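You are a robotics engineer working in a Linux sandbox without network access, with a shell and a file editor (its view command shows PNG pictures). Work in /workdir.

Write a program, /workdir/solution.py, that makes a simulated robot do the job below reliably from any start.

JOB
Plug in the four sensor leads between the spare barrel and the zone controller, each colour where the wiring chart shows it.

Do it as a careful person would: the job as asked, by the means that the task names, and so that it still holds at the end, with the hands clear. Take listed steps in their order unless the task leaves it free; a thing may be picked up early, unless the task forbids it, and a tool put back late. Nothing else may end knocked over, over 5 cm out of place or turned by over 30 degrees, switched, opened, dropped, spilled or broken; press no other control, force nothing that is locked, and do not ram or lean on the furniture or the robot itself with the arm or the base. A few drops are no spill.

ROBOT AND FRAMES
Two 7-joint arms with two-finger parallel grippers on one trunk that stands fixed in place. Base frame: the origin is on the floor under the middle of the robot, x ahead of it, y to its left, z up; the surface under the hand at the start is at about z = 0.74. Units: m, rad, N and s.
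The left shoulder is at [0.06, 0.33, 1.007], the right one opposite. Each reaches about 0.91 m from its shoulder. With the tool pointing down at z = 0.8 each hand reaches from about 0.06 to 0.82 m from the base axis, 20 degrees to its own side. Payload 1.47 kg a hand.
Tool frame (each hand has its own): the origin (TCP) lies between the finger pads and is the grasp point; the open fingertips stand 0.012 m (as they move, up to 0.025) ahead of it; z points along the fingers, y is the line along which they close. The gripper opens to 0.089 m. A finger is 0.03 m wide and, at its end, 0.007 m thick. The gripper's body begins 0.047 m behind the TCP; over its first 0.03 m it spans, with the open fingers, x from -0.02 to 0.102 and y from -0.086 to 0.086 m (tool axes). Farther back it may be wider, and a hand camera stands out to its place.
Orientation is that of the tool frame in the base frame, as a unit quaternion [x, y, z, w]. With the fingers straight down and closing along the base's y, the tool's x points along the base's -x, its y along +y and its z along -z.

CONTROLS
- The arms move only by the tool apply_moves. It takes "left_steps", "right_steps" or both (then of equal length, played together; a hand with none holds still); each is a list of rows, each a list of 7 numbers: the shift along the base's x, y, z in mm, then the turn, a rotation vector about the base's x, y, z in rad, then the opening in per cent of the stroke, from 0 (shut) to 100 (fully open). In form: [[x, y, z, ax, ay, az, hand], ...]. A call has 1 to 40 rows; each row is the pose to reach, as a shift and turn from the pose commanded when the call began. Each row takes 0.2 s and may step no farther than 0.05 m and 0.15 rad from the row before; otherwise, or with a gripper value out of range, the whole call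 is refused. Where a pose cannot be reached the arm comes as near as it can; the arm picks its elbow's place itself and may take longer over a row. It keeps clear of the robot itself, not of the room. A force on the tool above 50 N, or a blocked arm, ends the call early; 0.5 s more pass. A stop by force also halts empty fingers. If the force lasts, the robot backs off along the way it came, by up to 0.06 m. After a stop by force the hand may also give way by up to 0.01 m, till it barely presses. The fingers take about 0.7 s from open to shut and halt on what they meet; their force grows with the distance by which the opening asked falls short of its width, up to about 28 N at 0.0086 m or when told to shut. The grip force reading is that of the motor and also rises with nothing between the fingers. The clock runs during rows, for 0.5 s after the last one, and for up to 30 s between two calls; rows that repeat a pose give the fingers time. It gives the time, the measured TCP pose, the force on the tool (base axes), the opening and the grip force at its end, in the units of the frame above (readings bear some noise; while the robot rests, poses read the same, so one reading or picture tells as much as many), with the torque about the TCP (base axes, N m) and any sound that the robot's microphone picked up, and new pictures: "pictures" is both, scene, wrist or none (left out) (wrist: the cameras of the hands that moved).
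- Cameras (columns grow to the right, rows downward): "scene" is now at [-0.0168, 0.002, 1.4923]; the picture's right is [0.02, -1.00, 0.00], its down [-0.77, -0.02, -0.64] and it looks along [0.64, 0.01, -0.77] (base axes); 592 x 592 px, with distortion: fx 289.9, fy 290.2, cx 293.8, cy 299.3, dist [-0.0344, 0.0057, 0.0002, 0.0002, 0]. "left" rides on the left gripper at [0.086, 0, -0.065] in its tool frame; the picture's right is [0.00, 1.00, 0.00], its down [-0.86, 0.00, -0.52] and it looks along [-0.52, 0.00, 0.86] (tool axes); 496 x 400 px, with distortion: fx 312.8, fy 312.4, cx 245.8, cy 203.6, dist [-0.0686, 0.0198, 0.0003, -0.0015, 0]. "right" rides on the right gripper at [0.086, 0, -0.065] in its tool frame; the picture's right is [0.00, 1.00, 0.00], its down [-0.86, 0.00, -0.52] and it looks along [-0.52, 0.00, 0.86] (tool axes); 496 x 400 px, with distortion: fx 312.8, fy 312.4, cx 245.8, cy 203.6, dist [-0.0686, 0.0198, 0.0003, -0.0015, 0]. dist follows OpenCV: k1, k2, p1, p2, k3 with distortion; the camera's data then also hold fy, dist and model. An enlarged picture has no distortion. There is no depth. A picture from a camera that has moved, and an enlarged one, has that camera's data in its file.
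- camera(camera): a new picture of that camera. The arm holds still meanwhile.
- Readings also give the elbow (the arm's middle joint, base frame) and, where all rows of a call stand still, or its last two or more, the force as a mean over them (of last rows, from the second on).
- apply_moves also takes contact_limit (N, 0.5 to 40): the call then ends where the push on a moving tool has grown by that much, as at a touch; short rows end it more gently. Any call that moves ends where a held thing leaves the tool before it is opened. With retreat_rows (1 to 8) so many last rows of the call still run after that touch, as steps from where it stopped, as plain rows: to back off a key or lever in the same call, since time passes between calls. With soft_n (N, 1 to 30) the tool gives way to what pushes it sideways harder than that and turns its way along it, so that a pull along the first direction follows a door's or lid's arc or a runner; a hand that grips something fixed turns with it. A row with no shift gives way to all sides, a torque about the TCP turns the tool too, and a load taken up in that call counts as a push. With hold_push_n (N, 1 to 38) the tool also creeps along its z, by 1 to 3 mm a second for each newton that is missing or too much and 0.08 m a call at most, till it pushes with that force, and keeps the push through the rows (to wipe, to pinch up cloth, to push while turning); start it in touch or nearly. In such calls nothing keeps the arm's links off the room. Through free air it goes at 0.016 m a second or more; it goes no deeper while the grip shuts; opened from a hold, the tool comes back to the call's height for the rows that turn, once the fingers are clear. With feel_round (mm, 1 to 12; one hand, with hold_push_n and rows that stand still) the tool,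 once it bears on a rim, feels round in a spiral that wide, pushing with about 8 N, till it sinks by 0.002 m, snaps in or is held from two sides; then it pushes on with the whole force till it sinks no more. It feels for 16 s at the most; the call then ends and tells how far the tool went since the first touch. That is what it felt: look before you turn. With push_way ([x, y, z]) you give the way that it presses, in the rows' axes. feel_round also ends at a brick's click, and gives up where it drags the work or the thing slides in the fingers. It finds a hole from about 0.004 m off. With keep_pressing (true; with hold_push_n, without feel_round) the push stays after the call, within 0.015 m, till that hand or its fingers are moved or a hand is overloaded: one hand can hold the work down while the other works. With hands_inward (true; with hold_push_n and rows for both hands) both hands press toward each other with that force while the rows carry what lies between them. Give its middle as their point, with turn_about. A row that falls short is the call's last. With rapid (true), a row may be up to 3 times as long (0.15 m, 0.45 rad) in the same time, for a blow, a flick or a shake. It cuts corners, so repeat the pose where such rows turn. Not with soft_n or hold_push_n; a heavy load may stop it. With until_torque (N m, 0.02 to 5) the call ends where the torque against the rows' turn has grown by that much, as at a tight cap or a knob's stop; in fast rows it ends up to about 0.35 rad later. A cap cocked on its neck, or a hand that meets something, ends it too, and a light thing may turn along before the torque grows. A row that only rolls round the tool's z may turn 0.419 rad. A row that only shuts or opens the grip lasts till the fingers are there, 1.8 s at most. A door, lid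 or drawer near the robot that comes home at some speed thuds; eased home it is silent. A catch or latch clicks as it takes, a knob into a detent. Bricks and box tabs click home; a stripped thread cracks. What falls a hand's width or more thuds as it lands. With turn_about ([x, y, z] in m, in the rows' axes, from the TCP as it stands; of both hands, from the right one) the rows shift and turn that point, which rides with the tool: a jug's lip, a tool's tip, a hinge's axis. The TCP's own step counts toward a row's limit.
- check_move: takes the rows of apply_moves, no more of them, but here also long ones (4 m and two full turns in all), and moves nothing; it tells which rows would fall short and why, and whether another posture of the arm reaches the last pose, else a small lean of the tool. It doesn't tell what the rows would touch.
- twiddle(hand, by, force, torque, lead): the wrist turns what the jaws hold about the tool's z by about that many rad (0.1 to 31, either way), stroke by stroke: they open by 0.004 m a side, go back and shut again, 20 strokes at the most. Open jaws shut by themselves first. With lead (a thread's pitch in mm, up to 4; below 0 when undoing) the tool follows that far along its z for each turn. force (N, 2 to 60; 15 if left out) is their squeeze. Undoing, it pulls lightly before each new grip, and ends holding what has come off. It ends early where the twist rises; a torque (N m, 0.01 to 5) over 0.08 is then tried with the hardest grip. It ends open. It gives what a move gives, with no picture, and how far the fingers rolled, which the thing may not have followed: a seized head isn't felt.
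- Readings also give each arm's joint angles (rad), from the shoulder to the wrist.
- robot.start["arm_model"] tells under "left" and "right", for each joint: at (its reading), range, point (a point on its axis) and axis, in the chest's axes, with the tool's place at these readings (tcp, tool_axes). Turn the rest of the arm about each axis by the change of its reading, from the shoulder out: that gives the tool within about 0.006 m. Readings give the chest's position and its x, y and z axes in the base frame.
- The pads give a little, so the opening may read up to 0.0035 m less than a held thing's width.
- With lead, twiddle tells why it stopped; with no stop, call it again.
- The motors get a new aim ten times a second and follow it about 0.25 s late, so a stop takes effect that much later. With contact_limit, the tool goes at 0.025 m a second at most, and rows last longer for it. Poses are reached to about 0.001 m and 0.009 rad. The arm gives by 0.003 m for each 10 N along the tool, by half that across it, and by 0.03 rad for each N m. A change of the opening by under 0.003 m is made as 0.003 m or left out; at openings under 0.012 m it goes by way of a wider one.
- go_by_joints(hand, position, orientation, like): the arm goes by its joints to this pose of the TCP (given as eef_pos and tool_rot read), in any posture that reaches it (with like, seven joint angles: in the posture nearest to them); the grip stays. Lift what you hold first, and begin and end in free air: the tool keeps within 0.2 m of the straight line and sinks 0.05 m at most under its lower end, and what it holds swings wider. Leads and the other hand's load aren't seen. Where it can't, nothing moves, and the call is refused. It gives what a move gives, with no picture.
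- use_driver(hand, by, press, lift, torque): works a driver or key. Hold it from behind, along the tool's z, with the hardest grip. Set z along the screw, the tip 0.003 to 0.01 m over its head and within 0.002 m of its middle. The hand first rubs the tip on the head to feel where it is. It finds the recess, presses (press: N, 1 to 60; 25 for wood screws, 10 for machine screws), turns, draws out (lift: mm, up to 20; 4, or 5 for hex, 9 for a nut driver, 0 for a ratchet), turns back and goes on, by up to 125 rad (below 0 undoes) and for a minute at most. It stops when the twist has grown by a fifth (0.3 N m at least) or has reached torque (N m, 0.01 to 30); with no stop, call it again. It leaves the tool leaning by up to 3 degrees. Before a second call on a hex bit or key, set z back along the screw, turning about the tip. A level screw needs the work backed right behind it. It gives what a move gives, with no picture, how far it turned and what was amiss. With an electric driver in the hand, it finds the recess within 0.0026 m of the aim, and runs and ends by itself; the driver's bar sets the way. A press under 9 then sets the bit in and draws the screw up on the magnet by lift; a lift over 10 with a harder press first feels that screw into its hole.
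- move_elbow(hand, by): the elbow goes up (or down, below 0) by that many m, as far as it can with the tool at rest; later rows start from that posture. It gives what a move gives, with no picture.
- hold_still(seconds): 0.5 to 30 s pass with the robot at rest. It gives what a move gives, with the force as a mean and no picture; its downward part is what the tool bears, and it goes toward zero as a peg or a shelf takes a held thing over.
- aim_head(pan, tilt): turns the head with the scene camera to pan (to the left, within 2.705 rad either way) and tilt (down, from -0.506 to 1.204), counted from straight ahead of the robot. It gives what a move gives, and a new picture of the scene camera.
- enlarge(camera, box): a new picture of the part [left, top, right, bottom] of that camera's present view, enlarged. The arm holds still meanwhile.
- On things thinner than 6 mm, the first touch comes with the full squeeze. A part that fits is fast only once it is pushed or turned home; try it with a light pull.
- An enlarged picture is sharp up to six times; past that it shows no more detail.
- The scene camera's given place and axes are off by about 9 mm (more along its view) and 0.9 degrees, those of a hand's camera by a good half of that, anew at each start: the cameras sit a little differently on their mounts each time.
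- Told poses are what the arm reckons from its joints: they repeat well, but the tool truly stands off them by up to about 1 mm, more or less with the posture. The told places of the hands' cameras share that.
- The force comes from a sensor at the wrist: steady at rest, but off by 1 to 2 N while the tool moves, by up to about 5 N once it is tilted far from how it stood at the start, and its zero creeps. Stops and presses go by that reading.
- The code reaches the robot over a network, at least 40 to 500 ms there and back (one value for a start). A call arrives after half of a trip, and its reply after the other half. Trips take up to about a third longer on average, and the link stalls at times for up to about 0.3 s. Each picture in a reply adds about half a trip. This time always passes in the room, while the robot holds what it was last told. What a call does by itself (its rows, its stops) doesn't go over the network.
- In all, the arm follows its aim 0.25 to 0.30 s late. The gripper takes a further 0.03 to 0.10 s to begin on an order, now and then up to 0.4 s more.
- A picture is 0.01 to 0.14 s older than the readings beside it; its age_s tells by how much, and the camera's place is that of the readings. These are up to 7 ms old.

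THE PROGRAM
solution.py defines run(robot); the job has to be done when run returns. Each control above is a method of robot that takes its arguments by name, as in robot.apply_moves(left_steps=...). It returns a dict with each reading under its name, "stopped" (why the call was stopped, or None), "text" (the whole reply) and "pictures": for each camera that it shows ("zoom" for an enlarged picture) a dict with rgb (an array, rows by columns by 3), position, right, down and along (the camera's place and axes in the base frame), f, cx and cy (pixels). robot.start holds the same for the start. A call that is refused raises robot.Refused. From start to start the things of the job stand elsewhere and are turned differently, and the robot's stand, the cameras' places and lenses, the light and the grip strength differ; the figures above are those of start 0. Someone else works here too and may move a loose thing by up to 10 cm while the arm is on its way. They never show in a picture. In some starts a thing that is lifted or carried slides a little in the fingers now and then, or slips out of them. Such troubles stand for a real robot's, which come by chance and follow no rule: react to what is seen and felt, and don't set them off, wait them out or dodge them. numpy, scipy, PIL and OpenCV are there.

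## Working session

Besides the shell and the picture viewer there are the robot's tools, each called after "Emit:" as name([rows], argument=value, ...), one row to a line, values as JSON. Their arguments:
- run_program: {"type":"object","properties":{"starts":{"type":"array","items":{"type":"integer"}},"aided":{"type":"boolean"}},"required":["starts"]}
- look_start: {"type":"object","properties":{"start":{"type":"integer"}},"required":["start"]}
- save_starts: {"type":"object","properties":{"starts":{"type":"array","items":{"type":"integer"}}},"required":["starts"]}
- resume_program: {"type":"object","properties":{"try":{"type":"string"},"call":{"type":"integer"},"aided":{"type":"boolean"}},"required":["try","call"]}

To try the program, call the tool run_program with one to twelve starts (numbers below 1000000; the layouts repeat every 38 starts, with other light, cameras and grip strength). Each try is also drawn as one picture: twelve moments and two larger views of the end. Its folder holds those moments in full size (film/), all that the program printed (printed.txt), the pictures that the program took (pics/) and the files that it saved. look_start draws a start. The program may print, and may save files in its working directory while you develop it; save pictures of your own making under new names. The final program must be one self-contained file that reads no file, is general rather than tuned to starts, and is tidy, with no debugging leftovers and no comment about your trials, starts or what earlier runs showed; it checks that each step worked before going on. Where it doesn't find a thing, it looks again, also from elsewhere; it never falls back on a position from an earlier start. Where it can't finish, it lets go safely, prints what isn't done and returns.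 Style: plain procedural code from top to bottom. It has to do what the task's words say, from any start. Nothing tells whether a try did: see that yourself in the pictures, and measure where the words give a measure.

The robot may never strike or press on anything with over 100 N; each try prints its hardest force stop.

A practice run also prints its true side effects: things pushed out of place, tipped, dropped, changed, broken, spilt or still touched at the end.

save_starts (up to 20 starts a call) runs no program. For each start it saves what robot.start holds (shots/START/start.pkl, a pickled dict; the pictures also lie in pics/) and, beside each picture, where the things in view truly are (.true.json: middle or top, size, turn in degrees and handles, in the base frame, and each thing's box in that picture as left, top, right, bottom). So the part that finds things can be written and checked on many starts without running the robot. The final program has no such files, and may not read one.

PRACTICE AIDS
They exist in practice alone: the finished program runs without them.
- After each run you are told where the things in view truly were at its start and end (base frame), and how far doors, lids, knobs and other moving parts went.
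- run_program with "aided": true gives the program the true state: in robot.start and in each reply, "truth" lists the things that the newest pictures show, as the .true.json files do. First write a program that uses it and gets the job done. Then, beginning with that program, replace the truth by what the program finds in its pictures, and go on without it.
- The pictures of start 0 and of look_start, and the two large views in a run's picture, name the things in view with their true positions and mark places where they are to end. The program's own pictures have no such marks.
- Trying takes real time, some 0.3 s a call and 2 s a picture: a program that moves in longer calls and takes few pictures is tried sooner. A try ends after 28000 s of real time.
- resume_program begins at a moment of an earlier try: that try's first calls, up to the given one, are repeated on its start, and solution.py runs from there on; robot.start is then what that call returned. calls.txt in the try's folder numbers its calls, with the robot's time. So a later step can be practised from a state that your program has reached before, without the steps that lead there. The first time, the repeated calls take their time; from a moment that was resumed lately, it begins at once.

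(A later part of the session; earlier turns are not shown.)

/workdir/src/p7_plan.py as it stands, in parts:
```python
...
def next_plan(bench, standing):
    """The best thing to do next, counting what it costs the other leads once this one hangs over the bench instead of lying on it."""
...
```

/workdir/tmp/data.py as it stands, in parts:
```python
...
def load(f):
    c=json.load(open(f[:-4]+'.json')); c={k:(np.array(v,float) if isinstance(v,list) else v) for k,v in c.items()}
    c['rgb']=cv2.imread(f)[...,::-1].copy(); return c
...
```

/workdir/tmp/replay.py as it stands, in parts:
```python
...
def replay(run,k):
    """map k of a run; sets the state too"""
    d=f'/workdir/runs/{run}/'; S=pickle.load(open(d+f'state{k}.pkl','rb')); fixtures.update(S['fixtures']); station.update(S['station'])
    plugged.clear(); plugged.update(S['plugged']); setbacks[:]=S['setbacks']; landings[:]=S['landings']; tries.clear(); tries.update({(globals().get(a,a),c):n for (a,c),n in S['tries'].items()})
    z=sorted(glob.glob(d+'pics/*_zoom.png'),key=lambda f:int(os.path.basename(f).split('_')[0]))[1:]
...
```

```bash
cd /workdir/src; cat p6_*.py
```

```text
# ---------------------------------------------------------------- taking, laying down and plugging in
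# A grasp is the pose [x, y, yaw] of the TCP, on a "plug" or on a "cable". Its yaw counts the wrist's full turns.

LEAN = {"plug": 6.0, "cable": 0.0}                             # keeps the gripper's body off the controller
GRIP_Z = {"plug": BENCH_Z + 0.027, "cable": BENCH_Z + 0.0255}  # fingertips just clear of the bench
WIDTHS = {"plug": (0.0105, 0.015), "cable": (0.0008, 0.006)}   # openings that mean it is held
BESIDE = {"plug": 13, "cable": 7}                              # from here to 20 mm aside the fingers need room
GRIP_BACK = 0.012                  # from the middle of a plug's body back to the TCP
CORD_BACK = 0.025                  # and back to where its cable begins
PIN_TIP = 0.039                    # from the TCP to the tip of the pin
HOVER_Z = BENCH_Z + 0.11
WAIT_Z = HOVER_Z + 0.05            # a hand at this height leaves room for the other one close beside it
GAP = 25                           # opening for taking and letting go, per cent
HAND_OUTLINE = np.array([[x, side * y, 0] for side in (1, -1) for x, y in
                         ((0.04, 0.018), (0.02, 0.062), (-0.03, 0.062), (-0.07, 0.05), (-0.11, 0.035))])
plugged = set()                    # (colour, hand) for each plug that is home
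setbacks = []                      # (hand, pose) for each grasp that led to nothing
tries = collections.Counter()      # for each lead, how often an action was done on it, or a hand took it first
landings = []                      # (colour, place) for each time that a lead was laid anew


def shifted(poses, ahead):
    """Poses moved along their headings."""
    turn = np.radians(poses[..., 2])
    return poses + np.stack([ahead * np.cos(turn), ahead * np.sin(turn), 0 * turn], -1)


def bearing(start, end):
    return np.degrees(np.arctan2(end[..., 1] - start[..., 1], end[..., 0] - start[..., 0]))


def distance(start, end):
    return np.linalg.norm(end[..., :2] - start[..., :2], axis=-1)


def seated_pose(colour, hand):
    """Pose of a lead's plug when it is home in the fixture that this hand serves."""
    fixture = FIXTURES[hand]
    pose = fixtures[fixture]
    return shifted(np.r_[place(socket_points(fixture), pose)[station["wiring"][colour][fixture], :2], pose[2]], -0.013)


def loose_ends(colour):
    return [hand for hand in SIDE if (colour, hand) not in plugged]


def loose_plugs(bench, colour):
    """A lead's plugs in the map, without those in their sockets, which show behind their true places."""
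    plugs = find_plugs(bench, colour)
    for hand in set(SIDE) - set(loose_ends(colour)):
        plugs = plugs[distance(shifted(seated_pose(colour, hand), 0.035), plugs) > 0.03]
    return plugs


def shoulder(hand):
    return np.array([0.06, 0.33 * SIDE[hand]])


def wrist_cost(hand, poses):
    """Nothing where the wrist turns freely to each pose's yaw, a little where the elbow has to help, else infinite.
    Far over on the other hand's side the elbow can't help."""
    turn = abs(poses[..., 2] - bearing(shoulder(hand), poses) - 172.0 * SIDE[hand])
    return np.where(turn < np.where(poses[..., 1] * SIDE[hand] > -0.06, 196, 176), 0.003 * np.maximum(turn - 175, 0), np.inf)


def reach_left(hand, poses, height=HOVER_Z):
    """How far each pose is from the ends of the arm's reach."""
    farthest = np.sqrt(0.737 ** 2 - (height - 0.713) ** 2) - 0.045
    return np.minimum(farthest - distance(shoulder(hand), shifted(poses, -0.02)), distance(shoulder(hand), poses) - 0.2)


def leeway(hand, poses):
    """How far the hand, down at the bench at each pose, stays from the fixtures, the trunk, the ends of its reach
    and the things that stand on the bench's right part."""
    least = np.min([reach_left(hand, poses), poses[..., 0] - 0.187, poses[..., 1] - fixtures["controller"][1] + 0.255], 0)
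    for fixture, pose in fixtures.items():
        ahead, left = in_frame(place(HAND_OUTLINE, poses), pose)
        least = np.minimum(least, np.maximum(-0.003 - ahead, abs(left) - HALF_WIDTH[fixture] - 0.04).min(-1))
    return least


def off_line(points, start, end):
    """How far points are from the line between start and end, as seen from above."""
    way = end[..., :2] - start[..., :2]
    share = np.sum((points[..., :2] - start[..., :2]) * way, -1) / np.sum(way * way, -1)
    return distance(points, start[..., :2] + np.clip(share, 0, 1)[..., None] * way)


def room_to_spare(waiter, spots, worker, start, goal):
    """For each spot where one hand may wait, by how much it clears the other hand and arm on their way from start to goal.
    The waiting hand is the higher one, so its forearm needs less room."""
    via = way_between(start, goal)[0]
    spots, path = spots[:, None], np.r_[np.linspace(start, via, 5)[:-1], np.linspace(via, goal, 4)][:, [0, 1, 3]]
    gaps = [off_line(shifted(one, -back), other, shifted(other, -0.08)) - 0.12
            for one, other in ((spots, path), (path, spots)) for back in (0.0, 0.08)]
    return np.min(gaps + [off_line(spots, path, shoulder(worker)) - 0.145, off_line(path, spots, shoulder(waiter)) - 0.10], (0, 2))


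def above(grasp, part):
    """Pose of the hand when it hovers over a grasp."""
    return np.array([*grasp[:2], HOVER_Z, grasp[2], LEAN[part]])


def waiting_spot(first, grasp, second, start, goal, spare=0.0):
    """Where the first hand best waits with the plug taken at grasp while the second goes for the other plug: (cost, pose).
    Going sideways, and back by as much as the lift shortens the lead, drags the other plug least."""
    spots = grid(grasp, (0.225, 0.225, 0), (0.015, 0.015, 1))
    ahead, left = in_frame(spots, grasp)
    able = ((reach_left(first, spots, WAIT_Z) > 0.0) & (room_to_spare(first, spots, second, start, goal) > spare) & (distance(spots, goal) < 0.36)
            & (spots[:, 0] > max(station["edge"], 0.2)) & (spots[:, 0] < fixtures["controller"][0] - 0.04))
    cost = np.where(able, wrist_cost(first, spots) + 0.3 * abs(left) + abs(ahead + 0.025)
                    + 2 * np.maximum(left * np.sign(in_frame(goal, grasp)[1]), 0), np.inf)
    return cost.min(), spots[cost.argmin()]


def hindrance(bench, hand, part, poses, spare=0.0):
    """A cost for each grasp: the share of the fingers' room that is taken; infinite where the hand doesn't fit."""
    aside = np.linspace(BESIDE[part], 20, 5)
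    taken = layer_at(bench, bench["taken"], patch(range(-15, 19, 3), np.r_[aside, -aside]), poses)
    return np.where(leeway(hand, poses) > spare, taken, np.inf)


def astride(cable):
    """Grasps along a cable, each set so that the fingers straddle the whole stretch between them, even in a bend."""
    near = np.float32(distance(cable[:, None], cable) < 0.016)
    inward = near @ cable[:, :2] / near.sum(1, keepdims=True) - cable[:, :2]
    across = shifted(cable * [0, 0, 1] + [0, 0, 90], 1.0)[:, :2]
    return np.c_[cable[:, :2] + 1.3 * np.sum(inward * across, 1, keepdims=True) * across, cable[:, 2]]


def holds(hand, part):
    return arms[hand]["grip"] == 0 and WIDTHS[part][0] < latest[hand + "_opening"] < WIDTHS[part][1]


def carry(robot, hand, position, yaw=None):
    """A move that ends if the hand meets something or the lead catches."""
    return move(robot, hand, position, yaw, step=0.02, contact_limit=6)


def carry_plugs(robot, goals):
    return move_hands(robot, goals, step=0.02, contact_limit=6) and all(holds(hand, "plug") for hand in goals)


def lower(robot, hand, spot, height, within=0.003):
    """Brings the fingers gently down to the bench. Tells whether they got there."""
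    if carry(robot, hand, [*spot[:2], height + 0.016]):
        move(robot, hand, [*spot[:2], height], step=0.002, settle=1, contact_limit=3)
    return latest[hand + "_eef_pos"][2] < height + within


def let_go(robot, hand):
    """Opens the fingers a little and lifts the hand straight off."""
    move(robot, hand, grip=GAP)
    move(robot, hand, [*arms[hand]["pose"][:2], max(HOVER_Z, arms[hand]["pose"][2] + 0.04)], step=0.015)


def make_room(robot, hand, goal):
    """If the other hand holds a plug, takes it up and aside so that this hand can go to a pose and down from there.
    Tells whether there is room."""
    other = next(other for other in SIDE if other != hand)
    if not holds(other, "plug"):
        return True
    start, now = arms[hand]["pose"], arms[other]["pose"]
    legs = [(hand, pose) for pose in (*way_between(start, goal), goal - [0, 0, HOVER_Z - GRIP_Z["plug"], 0, 0])]
    if now[2] > WAIT_Z - 0.01 and room_to_spare(other, now[None, [0, 1, 3]], hand, start, goal)[0] > -0.015 and rehearse(robot, legs):
        return True
    for spare in (0.0, 0.02, 0.045, 0.07):
        cost, spot = waiting_spot(other, arms[other]["taken_at"], hand, start, goal, spare)
        pose = np.r_[spot[:2], WAIT_Z, now[3:]]
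        if cost < np.inf and rehearse(robot, [(other, pose + np.r_[0.012 * unit(bearing(pose, goal)), 0, 0])] + legs):
            return carry_plugs(robot, {other: pose})
    return False


def hover(robot, hand, part, grasp):
    """Brings the hand over a grasp, with the fingers a little open. Tells whether it got there."""
    start, goal = arms[hand]["pose"], above(grasp, part)
    arms[hand]["grip"] = GAP
    via, _ = way_between(start, goal)
    return (make_room(robot, hand, goal) and (distance(start, goal) < 0.1 or move_hands(robot, {hand: via}))
            and move_hands(robot, {hand: goal}, step=0.02, settle=3))


def look_closely(robot, hand, colour, part, grasp):
    """Hovers over a grasp and finds it anew with the hand's camera. Gives the grasp as seen, or None.
    A plug is sought farther afield if the other hand has lifted its mate, which may have dragged it along."""
    within, turned = (0.1, 100) if any(holds(other, "plug") for other in SIDE) else (0.03, 45)
    for _ in range(5):
        if not hover(robot, hand, part, grasp):
            return None
        bench = bench_map([hand_view(robot, hand)], grasp[:2] - within - 0.06, grasp[:2] + within + 0.06)
        if part == "plug":
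            seen = shifted(find_plugs(bench, colour), -GRIP_BACK)
        else:
            seen = astride(find_cable(bench, colour))
            seen = np.r_[seen, seen + [0, 0, 180]]
        off, turn = distance(grasp, seen), wrap(seen[:, 2] - grasp[2])
        seen[:, 2] = grasp[2] + turn
        taken = hindrance(bench, hand, part, seen)
        able = (off < within) & (abs(turn) < turned) & (taken < 0.15)
        if not able.any():
            return None
        best = np.where(able, off + abs(turn) / 2000 + 0.5 * taken, np.inf).argmin()
        grasp = seen[best]
        if off[best] < 0.012 and abs(turn[best]) < 12:
            return grasp if move(robot, hand, [*grasp[:2], HOVER_Z], grasp[2]) else None
    return None


def take(robot, hand, colour, part, grasp):
    """Grips a lead's plug or cable and lifts it a little. Tells whether that worked."""
    seen = look_closely(robot, hand, colour, part, grasp)
    if seen is not None:
        if lower(robot, hand, seen, GRIP_Z[part]):
            move(robot, hand, grip=0)
            arms[hand].update(taken_at=seen, above_plug=latest[hand + "_eef_pos"][2] - PLUG_Z)
            if holds(hand, part) and carry(robot, hand, [*seen[:2], HOVER_Z]) and holds(hand, part):
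                return True
            lower(robot, hand, seen, GRIP_Z[part] + 0.003)
        let_go(robot, hand)
    setbacks.append((hand, grasp))
    return False


def lay_down(robot, hand, part, spot):
    """Lays what the hand holds on the bench, at a pose or as near to it as the hand gets."""
    if holds(hand, part):
        if not (carry(robot, hand, [*arms[hand]["pose"][:2], max(HOVER_Z, arms[hand]["pose"][2])])
                and carry(robot, hand, [*spot[:2], HOVER_Z], spot[2])):
            spot = arms[hand]["pose"]
        lower(robot, hand, spot, GRIP_Z[part] + 0.003)
    let_go(robot, hand)


def on_edge(bench, colour, hand):
    """Whether a plug of the held lead lies on or over the bench's front edge, so that it may pull the lead off."""
    plugs, cable = loose_plugs(bench, colour), find_cable(bench, colour)
    if np.sum(plugs[:, 0] > station["edge"] + 0.03) >= len(loose_ends(colour)):
        return False
    parts = np.r_[plugs, cable]
    return np.any((parts[:, 0] < station["edge"] + 0.03) & (distance(arms[hand]["pose"], parts) > 0.14))


def hoist(robot, hand, lift, front):
    """Lifts the held lead. If it catches under another one, draws it out low to the front first. Tells whether it came free."""
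    carry(robot, hand, lift)
    if latest["stopped"]:
        for waypoint in ([*arms[hand]["taken_at"][:2], HOVER_Z], [*front[:2], WAIT_Z], [*front[:2], lift[2]]):
            if not carry(robot, hand, waypoint) and latest["stopped"]:
                return False
    return True


def lay_anew(robot, colour, hand, grasp, lift, top, release):
    """Takes a lead by its cable, up to lift, where the loose ends hang free, and over to top; then draws it down
    to release so that they trail behind. Where it comes to lie on the edge, it is laid again farther in."""
    if not take(robot, hand, colour, "cable", grasp):
        return
    landings.append((colour, top))
    front = [station["edge"] + 0.09, max(grasp[1], fixtures["controller"][1] - 0.18), grasp[2]]
    free = hoist(robot, hand, lift, front)
    for _ in range(3):
        if free:
            carry(robot, hand, top, release[2])
        if latest["stopped"] or not holds(hand, "cable") or arms[hand]["pose"][2] < top[2] - 0.05:
            lay_down(robot, hand, "cable", front)
            return
        start, low = arms[hand]["pose"][:3], np.r_[release[:2], GRIP_Z["cable"] + 0.04]
        move(robot, hand, start + [0.6, 0.6, 0.4] * (low - start), step=0.012)
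        move(robot, hand, low, step=0.012)
        lower(robot, hand, release, GRIP_Z["cable"] + 0.003)
        if not on_edge(view_bench(robot)[1], colour, hand):
            break
        top, release = top + [0.035, 0, 0], np.r_[max(release[0], station["edge"] + 0.07), release[1:]]
    let_go(robot, hand)


def rake(robot, colour, hand, spot):
    """Sets the shut fingers down behind a cable that lies too close to a fixture, and draws it forward."""
    setbacks.append((hand, spot))
    if (move(robot, hand, [*shifted(spot, -0.03)[:2], HOVER_Z], spot[2], 20.0, 0, settle=2) and carry(robot, hand, [*spot[:2], HOVER_Z])
            and lower(robot, hand, spot, BENCH_Z + 0.0285, 0.005)):
        carry(robot, hand, [*shifted(spot, -0.07)[:2], latest[hand + "_eef_pos"][2] + 0.0007])
    move(robot, hand, [*arms[hand]["pose"][:2] - 0.005 * unit(spot[2])[:2], HOVER_Z], step=0.015)
    move(robot, hand, grip=GAP)


def force_on(hand):
    return np.array(latest[hand + "_contact_force"], float)


def press(robot, hand, touch, way, rest):
    """Pushes the held plug ahead in small steps; gives way to side forces and keeps the hand from tilting, so that the pin doesn't jam.
    Tells whether it snapped in; gives up where the pin bears on the rim or the push gets too hard."""
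    aligned, since_snap = arms[hand]["pose"][3:], len(snaps)
    for _ in range(30):
        force, pose = force_on(hand) - rest, measured_pose(hand)
        push, depth = -force @ way, (pose[:3] - touch) @ way
        if since_snap > 2 or push > (11 if depth < 0.006 and not snaps else 27) or depth > 0.0195:
            break
        change = np.r_[0.002 * way + 0.0003 * (force + push * way), np.clip(aligned - pose[3:], -0.5, 0.5)]
        if not move_hands(robot, {hand: arms[hand]["pose"] + change}, settle=2, pushing=True):
            break
        since_snap += bool(snaps)
    move(robot, hand, latest[hand + "_eef_pos"], *aligned, step=0.005, settle=1, pushing=True)
    return bool(snaps)


def before_socket(colour, hand, back, rise=0.0):
    """Pose of the hand when the pin of its plug is so far before its socket, and so far above it."""
    x, y, heading = shifted(seated_pose(colour, hand), 0.013 - PIN_TIP - back)
    return np.array([x, y, SOCKET_Z[FIXTURES[hand]] + arms[hand]["above_plug"] + rise, heading, LEAN["plug"]])


def bring_to_sockets(robot, colour, hands):
    """Carries the held plugs to just before their sockets. Two hands first part sideways, then finish turning."""
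    middle = np.mean([before_socket(colour, hand, 0.11) for hand in hands], 0)
    clear = {hand: np.array([middle[0], middle[1] + 0.15 * SIDE[hand] * (len(hands) - 1), HOVER_Z, *middle[3:]]) for hand in hands}
    legs = [{hand: arms[hand]["pose"] + [0, 1, 0, 0.3, 1] * (clear[hand] - arms[hand]["pose"]) for hand in hands}, clear]
    legs += [{hand: before_socket(colour, hand, back, rise) for hand in hands} for back, rise in ((0.04, 0.03), (0.018, 0.0))]
    return all(carry_plugs(robot, goals) for goals in legs)


def plug_in(robot, colour, hand):
    """Pushes the held plug home, feeling for the hole if need be. Tells whether it went home; it is still held then."""
    pose = before_socket(colour, hand, 0.0)
    touch, way = pose[:3], unit(pose[3])
    pin = PIN_TIP * way - [0, 0, arms[hand]["above_plug"]]
    for radius in (0, 5, 9):
        move(robot, hand, touch - 0.012 * way, *pose[3:], step=0.003, settle=3)
        if not holds(hand, "plug"):
            return False
        rest = force_on(hand)
        snaps.clear()
        move(robot, hand, touch + 0.003 * way, step=0.0015, settle=2, contact_limit=3, pushing=True)
        touch = touch + min((latest[hand + "_eef_pos"] - touch) @ way, 0) * way
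        if radius:
            apply_moves(robot, **{hand + "_steps": [[0.0] * 7] * 2}, hold_push_n=9, feel_round=radius, push_way=way.tolist())
            take_readings(hand)
            tilted = (arms[hand]["rotation"] * tool_rotation(*pose[3:]).inv()).apply(pin)
            move(robot, hand, arms[hand]["pose"][:3] + tilted - pin, *pose[3:], settle=2, pushing=True)
        if press(robot, hand, touch, way, rest):
            return True
    move(robot, hand, touch - 0.02 * way, *pose[3:], step=0.003)
    return False


def plug_held(robot, colour, hands, going=True):
    """Plugs in what the hands hold before the sockets; what doesn't go in is laid back on the bench."""
    for hand in hands:
        going = going and plug_in(robot, colour, hand)
        if going:
            plugged.add((colour, hand))
            let_go(robot, hand)
        else:
            x, y, _, yaw, _ = arms[hand]["pose"]
            lay_down(robot, hand, "plug", [fixtures["controller"][0] - 0.17, y, yaw])


def connect(robot, colour, grasps):
    """Takes a lead's loose plugs, one in each hand, and plugs them in."""
    first, *rest = grasps
    tries[first, colour] += 1
    if not take(robot, first, colour, "plug", grasps[first]):
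        return
    for second in rest:
        if not take(robot, second, colour, "plug", grasps[second]):
            park(robot, [second])
            lay_down(robot, first, "plug", arms[first]["taken_at"])
            return
    plug_held(robot, colour, grasps, bring_to_sockets(robot, colour, grasps))


def press_again(robot, colour, hand):
    """Grips a plug that stands in its socket without having snapped in, and plugs it in afresh."""
    arms[hand].update(grip=GAP, above_plug=GRIP_Z["plug"] - PLUG_Z)
    pose = before_socket(colour, hand, -0.005)
    if move_hands(robot, {hand: pose + [0, 0, 0.08, 0, 0]}) and carry(robot, hand, pose[:3]):
        move(robot, hand, grip=0)
    plug_held(robot, colour, [hand], holds(hand, "plug"))
```

```bash
cd /workdir/src; cat p7_*.py; cat dev_a.py dev_s.py; cat ../tmp/mk_resume.py
```

```text
# ---------------------------------------------------------------- deciding what to do next
# Costs are in metres of travel, or what is taken to be as bad. A plan is (cost, action, its arguments).

CABLE_LENGTH = 0.50
NO_PLAN = (np.inf, None, ())
MOST_STEPS = 24
STANDS_OUT = {"red": (1, -1, 0), "yellow": (0.5, 0.5, -1), "green": (-1, 1, 0), "white": (0.2, 0.15, 0.15)}   # weights of R, G, B


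def in_socket(view, colour, hand):
    """Whether a plug of this colour stands out from its socket in the head camera's picture."""
    points = patch((-12, -9, -6), (-11, -3, 0, 3, 11)) + [0, 0, SOCKET_Z[FIXTURES[hand]] - PLUG_Z]
    pixels = project(view, place(points, grid(seated_pose(colour, hand), (0, 0.012, 0), (1, 0.001, 1))))
    shades = sample(np.log(view["rgb"] + 10.0) @ STANDS_OUT[colour], pixels).reshape(-1, 3, 5).mean(1)
    return (shades[:, 1:4].min(1) - shades[:, [0, 4]].max(1)).max() > 0.25


def survey(robot):
    """Takes the hands out of the way, maps the bench with the head camera and sees which sockets hold a plug."""
    park(robot)
    views, bench = view_bench(robot)
    return bench, {(colour, hand) for colour in COLOURS for hand in SIDE if in_socket(views[hand], colour, hand)}


def by_plug(bench, colour, hand):
    """A cost for the cells where the hand would meet this plug in its socket."""
    pose = seated_pose(colour, hand)
    return np.clip(15 * (0.065 - off_line(bench["points"], pose, shifted(pose, -0.05))), 0, 0.4)


def with_spans(bench):
    """The map with a cost for the cells that plugged leads hang over, and a higher one where the hand would meet their plugs."""
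    behind = [np.maximum.accumulate(bench[colour] > 0.4, 0) for colour in COLOURS if not loose_ends(colour)]
    return dict(bench, span=0.1 * blur(np.any([0 * bench["taken"]] + behind, 0), 6.0) + sum(by_plug(bench, *end) for end in plugged))


def once_plugged(bench, colour):
    """The map as it will be when this lead is plugged in."""
    left, right = [seated_pose(colour, hand) for hand in SIDE]
    x, y, _ = np.moveaxis(bench["points"], -1, 0)
    span = (x > left[0] - 0.09 - (CABLE_LENGTH - distance(left, right)) / 2) & (y < left[1] + 0.015) & (y > right[1] - 0.015)
    span = np.maximum(bench["span"], 0.8 * blur(span, 10.0)) + sum(by_plug(bench, colour, hand) for hand in loose_ends(colour))
    return with_taken({**bench, colour: 0 * bench[colour], "span": span})


def grasp_cost(bench, hand, part, poses):
    cost = 4 * np.maximum(hindrance(bench, hand, part, poses, 0.003) - 0.01, 0) + wrist_cost(hand, poses)
    cost = cost + layer_at(bench, bench["span"], patch((0,), (0,)), poses)
    for tried_hand, tried in setbacks:
        cost = cost + 0.05 * (tried_hand == hand) * (distance(tried, poses) < 0.02) * (abs(tried[2] - poses[..., 2]) < 30)
        cost = cost + (part == "cable") * 2 * np.maximum(0.05 - distance(tried, poses), 0)
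    return cost


def loop_cost(left, right):
    """A cost if the cable ends in a loop when the hands turn its plugs from these poses toward the sockets."""
    chord = bearing(left, right)
    turning = wrap(chord - left[..., 2] - 180) + wrap(right[..., 2] - chord)
    return 0.6 * (abs(turning + left[..., 2] - right[..., 2] - 180) > 180)


def plan_connecting(bench, colour, plugs):
    """The best way to take each loose plug of a lead with the hand that plugs it in."""
    hands, plans = loose_ends(colour), [NO_PLAN]
    for chosen in itertools.permutations(shifted(plugs, -GRIP_BACK), len(hands)):
        for turns in itertools.product((-720, -360, 0, 360, 720), repeat=len(hands)):
            grasps = {hand: grasp + [0, 0, turn] for hand, grasp, turn in zip(hands, chosen, turns)}
            cost = (sum(3 * grasp_cost(bench, hand, "plug", grasp) for hand, grasp in grasps.items())
                    + loop_cost(*[grasps.get(hand, seated_pose(colour, hand)) for hand in SIDE]))
            for first, *rest in itertools.permutations(hands) if cost < np.inf else ():
                waiting = sum(waiting_spot(first, grasps[first], hand, PARKED[hand], above(grasps[hand], "plug"))[0] for hand in rest)
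                plans.append((cost + waiting + 0.1 * tries[first, colour], connect, (colour, {first: grasps[first], **grasps})))
    return min(plans, key=lambda plan: plan[0])


def room_map(bench, colour):
    """For each cell, how far it is to the nearest thing other than this lead."""
    own = cv2.dilate(np.uint8(bench[colour] > 0.25), disc(7)) > 0
    taken = np.uint8((bench["taken"] > 0) & ~own | bench["other"])
    return cv2.distanceTransform(1 - cv2.morphologyEx(taken, cv2.MORPH_OPEN, disc(3)), cv2.DIST_L2, 3) * CELL


def landing_cost(bench, room, hand, spots):
    """What speaks against a plug coming to lie at each of these poses, for this hand to take."""
    clear = sample(room, cells(bench, place(patch((-150, -110, -70, -35, -10, 15), (0,)), spots)))
    inside = spots[:, 0] - station["edge"]
    return np.where(inside > 0.065, 1.5 * np.maximum(0.11 - inside, 0) + sample(bench["span"], cells(bench, spots))
                    + 6 * np.maximum(0.045 - clear[:, 3:].min(-1), 0) + 1.5 * np.maximum(0.015 - clear[:, :3], 0).sum(-1)
                    + 6 * np.maximum(0.025 - leeway(hand, shifted(spots, -GRIP_BACK)), 0), np.inf)


def plan_release(bench, room, colour, hand, grasp, trail, ends):
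    """The best place to lay down a lead that hangs from a grasp: (cost, top, release).
    Its loose plugs trail at this angle from the hand's yaw, and land at ends, each so far along the trail and left of it."""
    hanging = max(along for along, _ in ends)
    height, face = min(hanging + 0.11, 0.38), fixtures["controller"][0]
    releases = grid(grasp, (0.33, 0.45, 140), (0.015, 0.015, 10)) + [0, 0, trail]
    tops = shifted(releases, hanging + 0.06)
    able = ((releases[:, 0] > station["edge"] + 0.03) & (tops[:, 0] > station["edge"] + 0.09) & (tops[:, 0] < face - 0.06)
            & (releases[:, 1] > fixtures["controller"][1] - 0.18) & (releases[:, 1] < station["end"] + 0.04) & (reach_left(hand, tops, BENCH_Z + height) > 0))
    for anchor in [seated_pose(colour, other) for other in SIDE if (colour, other) in plugged]:
        able &= np.maximum(distance(anchor, releases), np.hypot(distance(anchor, tops), height - 0.05)) < CABLE_LENGTH - hanging
    able[able] = leeway(hand, releases[able] - [0, 0, trail]) > 0.01
    if not able.any():
        return np.inf, None, None
    spots = [shifted(shifted(releases[able], along) + [0, 0, 90], aside) - [0, 0, 90] for along, aside in ends]
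    releases, tops = releases[able] - [0, 0, trail], tops[able] - [0, 0, trail]
    cost = (0.15 * distance(grasp, releases) + abs(releases[:, 2] - grasp[2]) / 1500 + wrist_cost(hand, releases) + wrist_cost(hand, tops)
            + 4 * np.maximum(0.03 - sample(room, cells(bench, releases)), 0)
            + sum(0.15 * (distance(top, tops) < 0.04) for laid, top in landings if laid == colour))
    if len(ends) == 2:
        facing = abs(wrap(spots[0][:, 2:] - fixtures["controller"][2])) < 45
        for taker, pair in zip(SIDE, (spots, spots[::-1])):
            taken = np.where(facing, *pair)
            taken[:, 2:] = np.where(facing, wrap(taken[:, 2:]), taken[:, 2:] % (360 * SIDE[taker]))
            cost += landing_cost(bench, room, taker, taken)
            cost += sum(np.minimum(wrist_cost(taker, taken + [0, 0, off]), 0.1) for off in (-25, 0, 25))
    else:
        taker = loose_ends(colour)[0]
        cost += (2 * landing_cost(bench, room, taker, spots[0])
                 + np.maximum(abs(wrap(spots[0][:, 2] - fixtures["controller"][2] - 40 * SIDE[taker])) - 30, 0) / 300)
    best = cost.argmin()
    return cost[best], np.r_[tops[best, :2], BENCH_Z + height], releases[best]


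def plan_laying(bench, colour, plugs, cable):
    """The best way to lift a lead by its cable and lay it so that its loose plugs can be taken; failing a good grasp, to rake it out.
    A loose lead is lifted by its middle, one with an end plugged in close behind its other plug."""
    anchors = np.array([seated_pose(colour, hand) for hand in SIDE if (colour, hand) in plugged]).reshape(-1, 3)
    if len(cable) < 5:
        return NO_PLAN
    if len(plugs):
        lengths = trace(cable, shifted(plugs, -CORD_BACK))
    elif len(anchors):
        lengths = CABLE_LENGTH - trace(cable, shifted(anchors, -CORD_BACK))
    else:
        lengths = CABLE_LENGTH / 2 - distance(np.median(cable, 0), cable)
    amiss = abs(lengths - (0.03 if len(anchors) else CABLE_LENGTH / 2))
    unsuited = np.where(lengths > 0.02, amiss + 2 * np.maximum(amiss - 0.04, 0), np.inf)
    room, grasps, plans, least = room_map(bench, colour), astride(cable), [NO_PLAN], np.inf
    for hand, flip in itertools.product(SIDE, range(-540, 541, 180)):
        costs = unsuited + grasp_cost(bench, hand, "cable", grasps + [0, 0, flip])
        if costs.min() > 1.5:
            continue
        grasp, length, least = grasps[costs.argmin()] + [0, 0, flip], min(lengths[costs.argmin()], 0.35), min(least, costs.min())
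        near = distance(grasp, cable) < 0.08
        to_plug = np.sign(np.sum(in_frame(cable[near], grasp)[0] * (length - lengths[near])) + 1e-9)
        if len(anchors):
            trail, ends = 90 - 90 * to_plug, [(length + CORD_BACK, 0)]
        else:
            side = np.sign(in_frame(cable[near].mean(0), grasp)[1] + 1e-9)
            longer = side * to_plug * (CABLE_LENGTH / 2 - length)
            trail, ends = 90 * side, [(min(0.24 + way * longer, 0.28), 0.042 * way - 0.45 * longer) for way in (1, -1)]
        cost, top, release = plan_release(bench, room, colour, hand, grasp, trail, ends)
        x, y = 0.6 * grasp[:2] + 0.4 * np.mean(plugs if len(plugs) else cable, 0)[:2]
        x = np.clip(x, station["edge"] + 0.1, fixtures["controller"][0] - 0.12)
        if cost < np.inf and reach_left(hand, np.array([x, y, grasp[2]]), top[2] + 0.03) > 0:
            lift = np.array([x, y, top[2] + 0.03])
            plans.append((0.25 + costs.min() + cost, lay_anew, (colour, hand, grasp, top if len(anchors) else lift, top, release)))
    if least > 0.15:
        plans.append(plan_raking(bench, colour, cable, unsuited, min(least, 0.5)))
    return min(plans, key=lambda plan: plan[0] + 0.2 * tries[plan[1], colour])


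def plan_raking(bench, colour, cable, unsuited, gain):
    """The best place to get a finger behind a cable that runs along the foot of a fixture."""
    plans = [NO_PLAN]
    for hand, fixture in FIXTURES.items():
        pose = fixtures[fixture]
        ahead, left = in_frame(cable, pose)
        able = (ahead > -0.075) & (ahead < -0.035) & (abs(left) < HALF_WIDTH[fixture] + 0.08) & (abs(wrap(2 * (cable[:, 2] - pose[2]))) > 100)
        spots = shifted(cable * [1, 1, 0] + [0, 0, pose[2]], np.minimum(0.018, -0.026 - ahead))[able]
        if len(spots):
            cost = (0.3 * unsuited[able] + 6 * np.maximum(ahead[able] + 0.043, 0) + 8 * sample(bench["span"], cells(bench, spots))
                    + layer_at(bench, bench["taken"], patch((-6, -3, 0), (-6, 0, 6)), spots)
                    + sum(0.1 * (distance(tried, spots) < 0.02) for _, tried in setbacks))
            plans.append((0.85 - 0.5 * gain + cost.min(), rake, (colour, hand, spots[cost.argmin()])))
    return min(plans, key=lambda plan: plan[0])


def plan_for(bench, colour, plugs, cable, buried):
    """The best thing to bring a lead on: plugging it in, laying it anew or raking it out. What has been tried before costs more."""
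    cost, action, arguments = plan_connecting(bench, colour, plugs)
    plans = [(cost + 0.8 * bool(buried) + 0.2 * tries[action, colour], action, arguments)]
    if plans[0][0] > 0.3:
        cost, action, arguments = plan_laying(bench, colour, plugs, cable)
        plans.append((cost + 0.06 * buried + 0.2 * tries[action, colour], action, arguments))
    return min(plans, key=lambda plan: plan[0])


def next_plan(bench, standing):
    """The best thing to do next, counting what it costs the other leads once this one hangs over the bench instead of lying on it."""
    for colour, hand in sorted(standing - plugged):
        if tries[press_again, colour] < 2:
            return 0.0, press_again, (colour, hand)
    bench, colours = with_spans(bench), [colour for colour in COLOURS if loose_ends(colour)]
    plugs = {colour: loose_plugs(bench, colour)[:len(loose_ends(colour))] for colour in colours}
    cables = {colour: find_cable(bench, colour) for colour in colours}
    on_top = {(upper, lower): crossings(bench, upper, lower) for upper, lower in itertools.permutations(colours, 2)}

    def plan_with(bench, colour, gone):
        buried = sum(on_top[upper, colour] for upper in colours if upper not in (colour, gone))
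        return plan_for(bench, colour, plugs[colour], cables[colour], buried)

    plans = [NO_PLAN]
    for colour in colours:
        cost, action, arguments = plan_with(bench, colour, None)
        if cost < np.inf:
            later = once_plugged(bench, colour)
            cost += sum(min(plan_with(later, other, colour)[0], 2.5) for other in colours if other != colour)
            plans.append((cost + 0.4 * len(loose_ends(colour)), action, arguments))
    return min(plans, key=lambda plan: plan[0])


def free_hands(robot):
    """Lays down whatever the hands still hold, and parks them."""
    for hand in SIDE:
        take_readings(hand)
        for part in WIDTHS:
            if holds(hand, part):
                lay_down(robot, hand, part, arms[hand]["taken_at"])
    park(robot)


def run(robot):
    latest.update(robot.start)
    head["error"] = np.zeros(6)
    for hand in SIDE:
        arms[hand] = {"pose": np.zeros(5), "grip": 100, "error": np.zeros(6)}
        take_readings(hand)
    if not find_station(robot):
        print("Not done: the barrel, the controller or the wiring chart wasn't found; no lead is plugged in.")
        return
    for step in range(MOST_STEPS + 1):
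        bench, standing = survey(robot)
        for colour, hand in plugged - standing:
            if len(loose_plugs(bench, colour)) > len(loose_ends(colour)):
                plugged.remove((colour, hand))
        _, action, arguments = next_plan(bench, standing)
        if action is None or step == MOST_STEPS:
            break
        tries[action, arguments[0]] += 1
        try:
            action(robot, *arguments)
        except robot.Refused:
            free_hands(robot)
    for colour, (hand, fixture) in itertools.product(COLOURS, FIXTURES.items()):
        if (colour, hand) not in plugged & standing:
            print(f"Not done: the {colour} lead isn't plugged into socket {SOCKETS[fixture][station['wiring'][colour][fixture]]} of the {fixture}.")


import pickle, re
MOST_STEPS=16
LOG=open('log.txt','w')
def log(*a): print(*a,file=LOG,flush=True)
def extra(r):
    out=[]
    for l in r['text'].split('\n'):
        if l.startswith(('left_','right_','time','chest','head','left joints','right joints','stops so far')): continue
        out.append('STOP'+l[10:17] if 'changed by as much as was asked' in l else l[:200])
    return out
TRACE=[None]
def ypr(r,h): return (Rotation.from_quat(r[h+'_tool_rot'])*tool_rotation(0,0).inv()).as_euler('ZYX',degrees=True)
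class Spy:
    def __init__(s,r): s.r=r; s.start=r.start; s.Refused=r.Refused; s.n=0
    def __getattr__(s,k):
        def f(**a):
            try: r=getattr(s.r,k)(**a)
            except s.r.Refused as e: log('  REFUSED',k,str(e)[:200]); EV.append('REFUSED'); raise
            s.n+=1; NC[0]=s.n; NC[1]+=k=='enlarge'
            if k=='go_by_joints': log('   ',s.n,'by joints',a['hand'],extra(r))
            if k=='apply_moves':
                h='left' if 'left_steps' in a else 'right'; two='+r'+str(r['right_eef_pos'])+str(r['right_opening']) if len([x for x in a if 'steps' in x])>1 else ''; o=' '.join(f'{x[:4]}{v}' for x,v in a.items() if 'steps' not in x and x!='push_way')
                if TRACE[0]:
                    t,w,rest,L=TRACE[0]; d=(np.array(r[h+'_eef_pos'])-t)*1000; F=np.array(r[h+'_contact_force'])-rest
                    L.append((d[0],d[1],d[2],-F[0],'snap' in r['text'],F[1],F[2],*ypr(r,h),*r[h+'_ft_torque']))
                    if r['stopped']: log('   ',s.n,extra(r))
                elif extra(r) or a[h+'_steps'][-1][6]==0 and not o: log('   ',s.n,h[0],o,r[h+'_eef_pos'],' '.join('%.0f'%v for v in ypr(r,h)),'o',r[h+'_opening'],two,*extra(r))
            return r
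        return f
SHOTS=[]; NC=[0,0]; EV=[]; PRESS=[]; MAPS=[]
def shot(b,text,marks=(),lines=()):
    im=np.ascontiguousarray(np.clip(np.exp(b['tint'])*[90,125,160],0,255).astype(np.uint8))
    for p,col in marks:
        q=cells(b,place(patch((0,35),(0,)),p[:3])).astype(int); cv2.arrowedLine(im,tuple(map(int,q[0])),tuple(map(int,q[1])),col,3)
    for p,q in lines: cv2.line(im,*[tuple(map(int,cells(b,x))) for x in (p,q)],(0,255,255),1)
    im=np.ascontiguousarray(im[::-1,::-1][20:,40:-40]); cv2.putText(im,f'{len(SHOTS)} {text}',(5,im.shape[0]-6),0,.9,(255,255,255),2); SHOTS.append(im)
    H,W=SHOTS[0].shape[:2]; M=np.zeros((H*((len(SHOTS)+3)//4),W*4,3),np.uint8)
    for k,i in enumerate(SHOTS): M[k//4*H:k//4*H+H,k%4*W:k%4*W+W]=i[:H,:W]
    cv2.imwrite('maps.png',cv2.resize(M,None,fx=.45,fy=.45,interpolation=cv2.INTER_AREA)[...,::-1])
def f3(p): return None if p is None else '(%.3f %.3f %.0f)'%tuple(p[:3])
def wspot(G):
    if len(G)<2: return None
    a,b=G; return waiting_spot(a,G[a],b,PARKED[b],above(G[b],'plug'))[1]
_next=next_plan
def next_plan(bench,standing):
    pickle.dump(dict(fixtures=fixtures,station=station,head=head['error'],errors={h:arms[h]['error'] for h in SIDE},parked={h:arms[h].get('parked') for h in SIDE},plugged=plugged,standing=standing,setbacks=setbacks,landings=landings,tries={(getattr(a,"__name__",a),c):n for (a,c),n in tries.items() if a},call=NC[0],nz=NC[1]),open(f'state{len(SHOTS)}.pkl','wb'))
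    P=c,a,A=_next(bench,standing); n=len(SHOTS)
    if a is None: log(n,'call',NC[0],'END',sorted(standing-plugged)); shot(bench,'end'); return P
    tag=A[0][0]+a.__name__[0].upper(); EV.append(tag)
    if a.__name__=='connect':
        log(n,'call',NC[0],tag,'%.2f'%c,*[h+f3(g) for h,g in A[1].items()],f3(W:=wspot(A[1]))); shot(bench,tag+' '+list(A[1])[0],[(g,(255,0,255)) for g in A[1].values()]+([] if W is None else [(W,(0,255,255))]))
    elif a.__name__=='lay_anew':
        log(n,'call',NC[0],tag,'%.2f'%c,A[1],f3(A[2]),*map(f3,A[4:])); shot(bench,tag+' '+A[1],[(A[2],(255,0,255)),(A[5],(0,255,255))],[A[4:]])
    else: log(n,'call',NC[0],tag,'%.2f'%c,A[1],*map(f3,A[2:])); shot(bench,tag+' '+A[1],[(p,(255,128,0)) for p in A[2:]])
    return P
def spy_on(name,tag):
    f=globals()[name]
    def g(*a,**k):
        r=f(*a,**k)
        if r is None or r is False: log('  FAILED',name); EV.append(tag)
        return r
    globals()[name]=g
_press=press
def press(robot,hand,touch,way,rest):
    L=[]; TRACE[0]=(touch,way,rest,L); n=NC[0]; r=_press(robot,hand,touch,way,rest); TRACE[0]=None
    log('  press',n,hand[0],r,' '.join('%.0f/%.0f%s'%(x[0],x[3],'*'*x[4]) for x in L),'| yz',*['%.1f,%.1f'%x[1:3] for x in (L[0],L[len(L)//2],L[-1])])
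    PRESS.append((n,hand,r,L)); pickle.dump(PRESS,open('press.pkl','wb'))
    if not r: EV.append('x')
    return r
_edge=on_edge
def on_edge(bench,colour,hand):
    p=bench['points'][bench[colour]>.5]; p=p[distance(arms[hand]['pose'],p)>.12]; r=_edge(bench,colour,hand)
    log('  on_edge',r,len(p),np.sum(p[:,0]<station['edge']+.012),'%.3f'%(p[:,0].min(initial=9)-station['edge']))
    if r: EV.append('(EDGE)'); cv2.imwrite(f'edge{NC[0]}.png',np.uint8(np.clip(np.exp(bench['tint'])*[90,125,160],0,255)*(1-bench[colour][...,None]*[0,1,0]))[::-1,::-1,::-1])
    return r
spy_on('rehearse','(reh)'); spy_on('hover','(hover)'); spy_on('look_closely','(look)'); spy_on('take','(take)'); spy_on('plug_in','(plug)'); spy_on('carry_plugs','(carry)'); spy_on('lower','(low)')
_run=run
def run(robot):
    robot=Spy(robot); _run(robot); log(fixtures,station)
    print(len(plugged),' '.join(EV),latest['time'])

import base64
S=pickle.loads(base64.b64decode(b'gASVigQAAAAAAAB9lCiMCGZpeHR1cmVzlH2UKIwGYmFycmVslIwWbnVtcHkuX2NvcmUubXVsdGlhcnJheZSMDF9yZWNvbnN0cnVjdJSTlIwFbnVtcHmUjAduZGFycmF5lJOUSwCFlEMBYpSHlFKUKEsBSwOFlGgHjAVkdHlwZZSTlIwCZjiUiYiHlFKUKEsDjAE8lE5OTkr/////Sv////9LAHSUYolDGIXrUbgeheM/6Pup8dJNwj8AAAAAAADQP5R0lGKMCmNvbnRyb2xsZXKUaAZoCUsAhZRoC4eUUpQoSwFLA4WUaBOJQxiwcmiR7XzjP0jhehSuR8m/AAAAAAAA0D+UdJRidYwHc3RhdGlvbpR9lCiMBGVkZ2WUaASMBnNjYWxhcpSTlGgTQwjvfD81XrrRP5SGlFKUjANlbmSUaCNoE0MIyna+nxov1T+UhpRSlIwGd2lyaW5nlH2UKIwDcmVklH2UKGgDSwBoGEsBdYwGeWVsbG93lH2UKGgDSwFoGEsAdYwFZ3JlZW6UfZQoaANLAmgYSwN1jAV3aGl0ZZR9lChoA0sDaBhLAnV1dYwEaGVhZJRoBmgJSwCFlGgLh5RSlChLAUsGhZRoE4lDMKhHFdIPvmk/M+vz+zpjWr/wbgMElP1DP/AX5hevZ3a/fpn8pO9aib+AJUMpXtFwP5R0lGKMBmVycm9yc5R9lCiMBGxlZnSUaAZoCUsAhZRoC4eUUpQoSwFLBoWUaBOJQzDZ3ycPaB1AP73l+eGkM2a/R2X8CaMOhT8AAAAAAAAAAAAAAAAAAAAA/Knx0k1iYL+UdJRijAVyaWdodJRoBmgJSwCFlGgLh5RSlChLAUsGhZRoE4lDMFAzECC4XG6/QF7SNY15YD9P6z4eh7aDPwAAAAAAAAAAAAAAAAAAAAD8qfHSTWJgP5R0lGJ1jAZwYXJrZWSUfZQoaD5oBmgJSwCFlGgLh5RSlChLAUsHhZRoE4lDOBKDwMqhReY/2/l+arx0878fhetRuB7lv5HtfD81XgNAy6FFtvP95L9eukkMAiv7P3WTGARWDgfAlHSUYmhFaAZoCUsAhZRoC4eUUpQoSwFLB4WUaBOJQzj8qfHSTWLsP1pkO99PjfW/mpmZmZmZ5b8pXI/C9SgDQCuHFtnO9+e/nMQgsHJo/T/ByqFFtvMFwJR0lGJ1jAdwbHVnZ2VklI+UKGgtaD6GlGgvaEWGlGgxaD6GlGgtaEWGlGgvaD6GlGgxaEWGlJCMCHN0YW5kaW5nlI+UKGgtaD6GlGgvaEWGlGgxaD6GlGgtaEWGlGgvaD6GlGgxaEWGlJCMCHNldGJhY2tzlF2UjAhsYW5kaW5nc5RdlGgxaAZoCUsAhZRoC4eUUpQoSwFLA4WUaBOJQxjwk0meCCDbPwhLRDmcacC/ZEzRSi2R8T+UdJRihpRhjAV0cmllc5R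9lCiMCGxheV9hbmV3lGgxhpRLAYwHY29ubmVjdJRoMYaUSwFoPmgxhpRLAWh5aC2GlEsBaEVoLYaUSwFoeWgvhpRLAWhFaC+GlEsBdYwEY2FsbJRL8HUu'))
def find_station(robot):
    fixtures.update(S['fixtures']); station.update(S['station']); head['error']=S['head']; plugged.update(S['plugged'])
    head['wide']=corrected(robot.camera(camera='scene')['pictures']['scene'],head['error'])
    for h in SIDE: arms[h].update(error=S['errors'][h],parked=S['parked'][h],grip=GAP)
    before(robot)
    return True
def before(robot): pass
def before(robot):
    global take
    arms['right']['pose'][3]=-258; arms['right'].update(grip=0,taken_at=np.array([.463,-.394,-258])); take_readings('right')
    t=take; take=lambda *a: True
    lay_anew(robot,'white','right',None,np.array([0.4723,-0.3158,1.1304]),np.array([0.42988,-0.08165,1.10036]),np.array([0.31573,-0.37026,-201.58])); take=t
import pickle,sys,base64
# mk_resume.py run k -> src/dev_s.py : makes find_station restore the state of that step
S=open(f'/workdir/runs/{sys.argv[1]}/state{sys.argv[2]}.pkl','rb').read()
open('/workdir/src/dev_s.py','w').write("""
import base64
S=pickle.loads(base64.b64decode(%r))
def find_station(robot):
    fixtures.update(S['fixtures']); station.update(S['station']); head['error']=S['head']; plugged.update(S['plugged'])
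    head['wide']=corrected(robot.camera(camera='scene')['pictures']['scene'],head['error'])
    for h in SIDE: arms[h].update(error=S['errors'][h],parked=S['parked'][h],grip=GAP)
    before(robot)
    return True
def before(robot): pass
""" % base64.b64encode(S))
```

```bash
cd /workdir; cat runs/033_start56/log.txt | cut -c1-200 | sed -n 1,200p | grep -n -E "call|FAILED|STOP|on_edge" | head -70; sed -n 258,275p runs/033_start56/calls.txt | cut -c1-220; cat tmp/replay.py
```

```text
1:0 call 18 gR 2.00 left (0.534 0.216 -0)
8:1 call 31 gL 1.69 left (0.496 0.283 -7) (0.411 -0.125 1) (0.451 0.178 -7)
9:    37 l cont3 [0.4963, 0.2873, 0.7651] -8 -0 0 o 0.022  STOP row 10
13:  on_edge True 1815 53 -0.008
17:  on_edge True 2045 54 -0.008
20:2 call 63 gC 1.36 left(0.394 -0.052 282) right(0.467 -0.092 -90) (0.274 -0.037 282)
26:    105 r cont3 [0.5201, -0.2841, 0.7981] -0 -6 -0 o 0.0127  STOP row 12
29:3 call 126 rC 1.25 right(0.362 0.059 -99) left(0.320 0.068 260) (0.467 0.059 -99)
30:    132 r cont3 [0.3624, 0.0578, 0.7671] -98 -6 -0 o 0.0217  STOP row 10
34:    152 r cont3 [0.5195, -0.1693, 0.7975] -0 -6 -0 o 0.0127  STOP row 11
40:4 call 194 yC 1.26 left(0.361 -0.166 112) right(0.322 -0.185 -247) (0.466 -0.151 112)
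42:    211 r cont3 [0.3266, -0.1833, 0.7671] 124 -6 -0 o 0.0217  STOP row 10
47:    237 r cont3 [0.5218, -0.1107, 0.798] 0 -6 -0 o 0.0127  STOP row 12
50:5 call 260 wL 1.21 right (0.512 -0.409 4) (0.371 -0.078 1) (0.287 -0.379 -16)
52:    269 r cont6 [0.4665, -0.3461, 1.0294] 1 0 0 o 0.0032  STOP row 11
53:6 call 279 wL 1.44 right (0.553 -0.489 -41) (0.372 -0.356 1) (0.493 -0.039 -21)
54:    287 r cont3 [0.5367, -0.4653, 0.7804] -56 -0 0 o 0.022  STOP row 3 
55:  FAILED lower
56:  FAILED take
57:7 call 293 wL 1.70 right (0.554 -0.489 -219) (0.339 -0.035 1) (0.404 -0.369 -169)
58:  FAILED look_closely
59:  FAILED take
60:8 call 302 wL 1.88 right (0.536 -0.499 -99) (0.347 -0.030 1) (0.296 -0.364 -189)
61:  FAILED look_closely
62:  FAILED take
63:9 call 309 wR 1.68 right (0.529 -0.400 -0)
66:10 call 320 wL 2.01 right (0.505 -0.494 -184) (0.361 -0.029 1) (0.280 -0.359 -194)
67:    327 r cont3 [0.5041, -0.4922, 0.7788] 171 1 -0 o 0.022  STOP row 4 
68:  FAILED lower
69:  FAILED take
70:11 call 334 wL 2.23 right (0.532 -0.491 -174) (0.357 -0.026 1) (0.277 -0.356 -194)
71:    343 r cont3 [0.5168, -0.4889, 0.7694] -159 -0 0 o 0.022  STOP row 9 
72:  FAILED lower
73:  FAILED take
74:12 call 349 wL 2.86 right (0.458 -0.477 -53) (0.420 -0.079 1) (0.293 -0.372 -23)
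75:    357 r cont3 [0.458, -0.4675, 0.7707] -66 0 -0 o 0.0217  STOP row 9 
76:  FAILED lower
77:  FAILED take
78:13 call 363 wL 2.63 right (0.548 -0.489 1) (0.335 -0.058 1) (0.338 -0.369 1)
79:  FAILED look_closely
80:  FAILED take
81:14 call 370 wL 2.81 right (0.548 -0.489 -179) (0.335 -0.058 1) (0.338 -0.369 -179)
82:    381 r cont3 [0.5049, -0.5036, 0.7742] 164 0 0 o 0.022  STOP row 6 
83:  FAILED lower
84:  FAILED take
85:15 call 388 wL 3.03 right (0.552 -0.489 -178) (0.355 -0.040 1) (0.312 -0.354 -188)
86:  FAILED look_closely
87:  FAILED take
88:16 call 397 wL 3.27 right (0.504 -0.484 -173) (0.334 -0.060 1) (0.429 -0.379 -163)
258 578.0 s go_by_joints
259 578.2 s enlarge
260 578.5 s enlarge
261 581.1 s apply_moves
262 583.9 s apply_moves
263 584.1 s camera
264 585.1 s apply_moves
265 588.6 s apply_moves
266 591.4 s apply_moves
267 592.5 s apply_moves
268 596.7 s apply_moves
269 605.8 s apply_moves
270 606.8 s apply_moves
271 615.4 s apply_moves
272 618.8 s apply_moves
273 621.5 s apply_moves
274 622.7 s apply_moves
275 624.6 s apply_moves
from data import *
import time,sys,re
for f in sorted(glob.glob('/workdir/src/p?_*.py')): exec(open(f).read())
CC=dict(zip(COLOURS,((255,0,0),(255,255,0),(0,255,0),(255,255,255))))
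def replay(run,k):
    """map k of a run; sets the state too"""
    d=f'/workdir/runs/{run}/'; S=pickle.load(open(d+f'state{k}.pkl','rb')); fixtures.update(S['fixtures']); station.update(S['station'])
    plugged.clear(); plugged.update(S['plugged']); setbacks[:]=S['setbacks']; landings[:]=S['landings']; tries.clear(); tries.update({(globals().get(a,a),c):n for (a,c),n in S['tries'].items()})
    z=sorted(glob.glob(d+'pics/*_zoom.png'),key=lambda f:int(os.path.basename(f).split('_')[0]))[1:]
    n=S.get('nz',2*k+3)-3; face=max(p[0] for p in fixtures.values())
    return bench_map([corrected(load(f),S['head']) for f in z[n:n+2]],(station['edge']-.03,fixtures['controller'][1]-.3),(face+.05,fixtures['barrel'][1]+.33))
def pic(b): return np.ascontiguousarray(np.clip(np.exp(b['tint'])*[90,125,160],0,255).astype(np.uint8))
```

```bash
cd /workdir/tmp; cat > t_lift.py <<'E'
from replay import *
b=replay('033_start56',5)
S=pickle.load(open('/workdir/runs/033_start56/state5.pkl','rb'))
print(next_plan(b,S['standing']))
print(fixtures,station)
E
python t_lift.py
```

```text
(np.float64(1.2064363487643988), <function lay_anew at 0x7f9a67e2d3a0>, ('white', 'right', array([ 0.51189978, -0.40867481,  4.32472992]), array([ 0.439     , -0.31180488,  1.13248784]), array([ 0.37132928, -0.07780888,  1.10248784]), array([  0.28689978,  -0.37867481, -15.67527008])))
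{'barrel': array([ 0.56  ,  0.1435, -0.25  ]), 'controller': array([ 0.559, -0.199, -0.5  ])} {'edge': np.float64(0.23299999999999993), 'end': np.float64(0.3255), 'wiring': {'red': {'barrel': 0, 'controller': 1}, 'yellow': {'barrel': 1, 'controller': 0}, 'green': {'barrel': 2, 'controller': 3}, 'white': {'barrel': 3, 'controller': 2}}}
```

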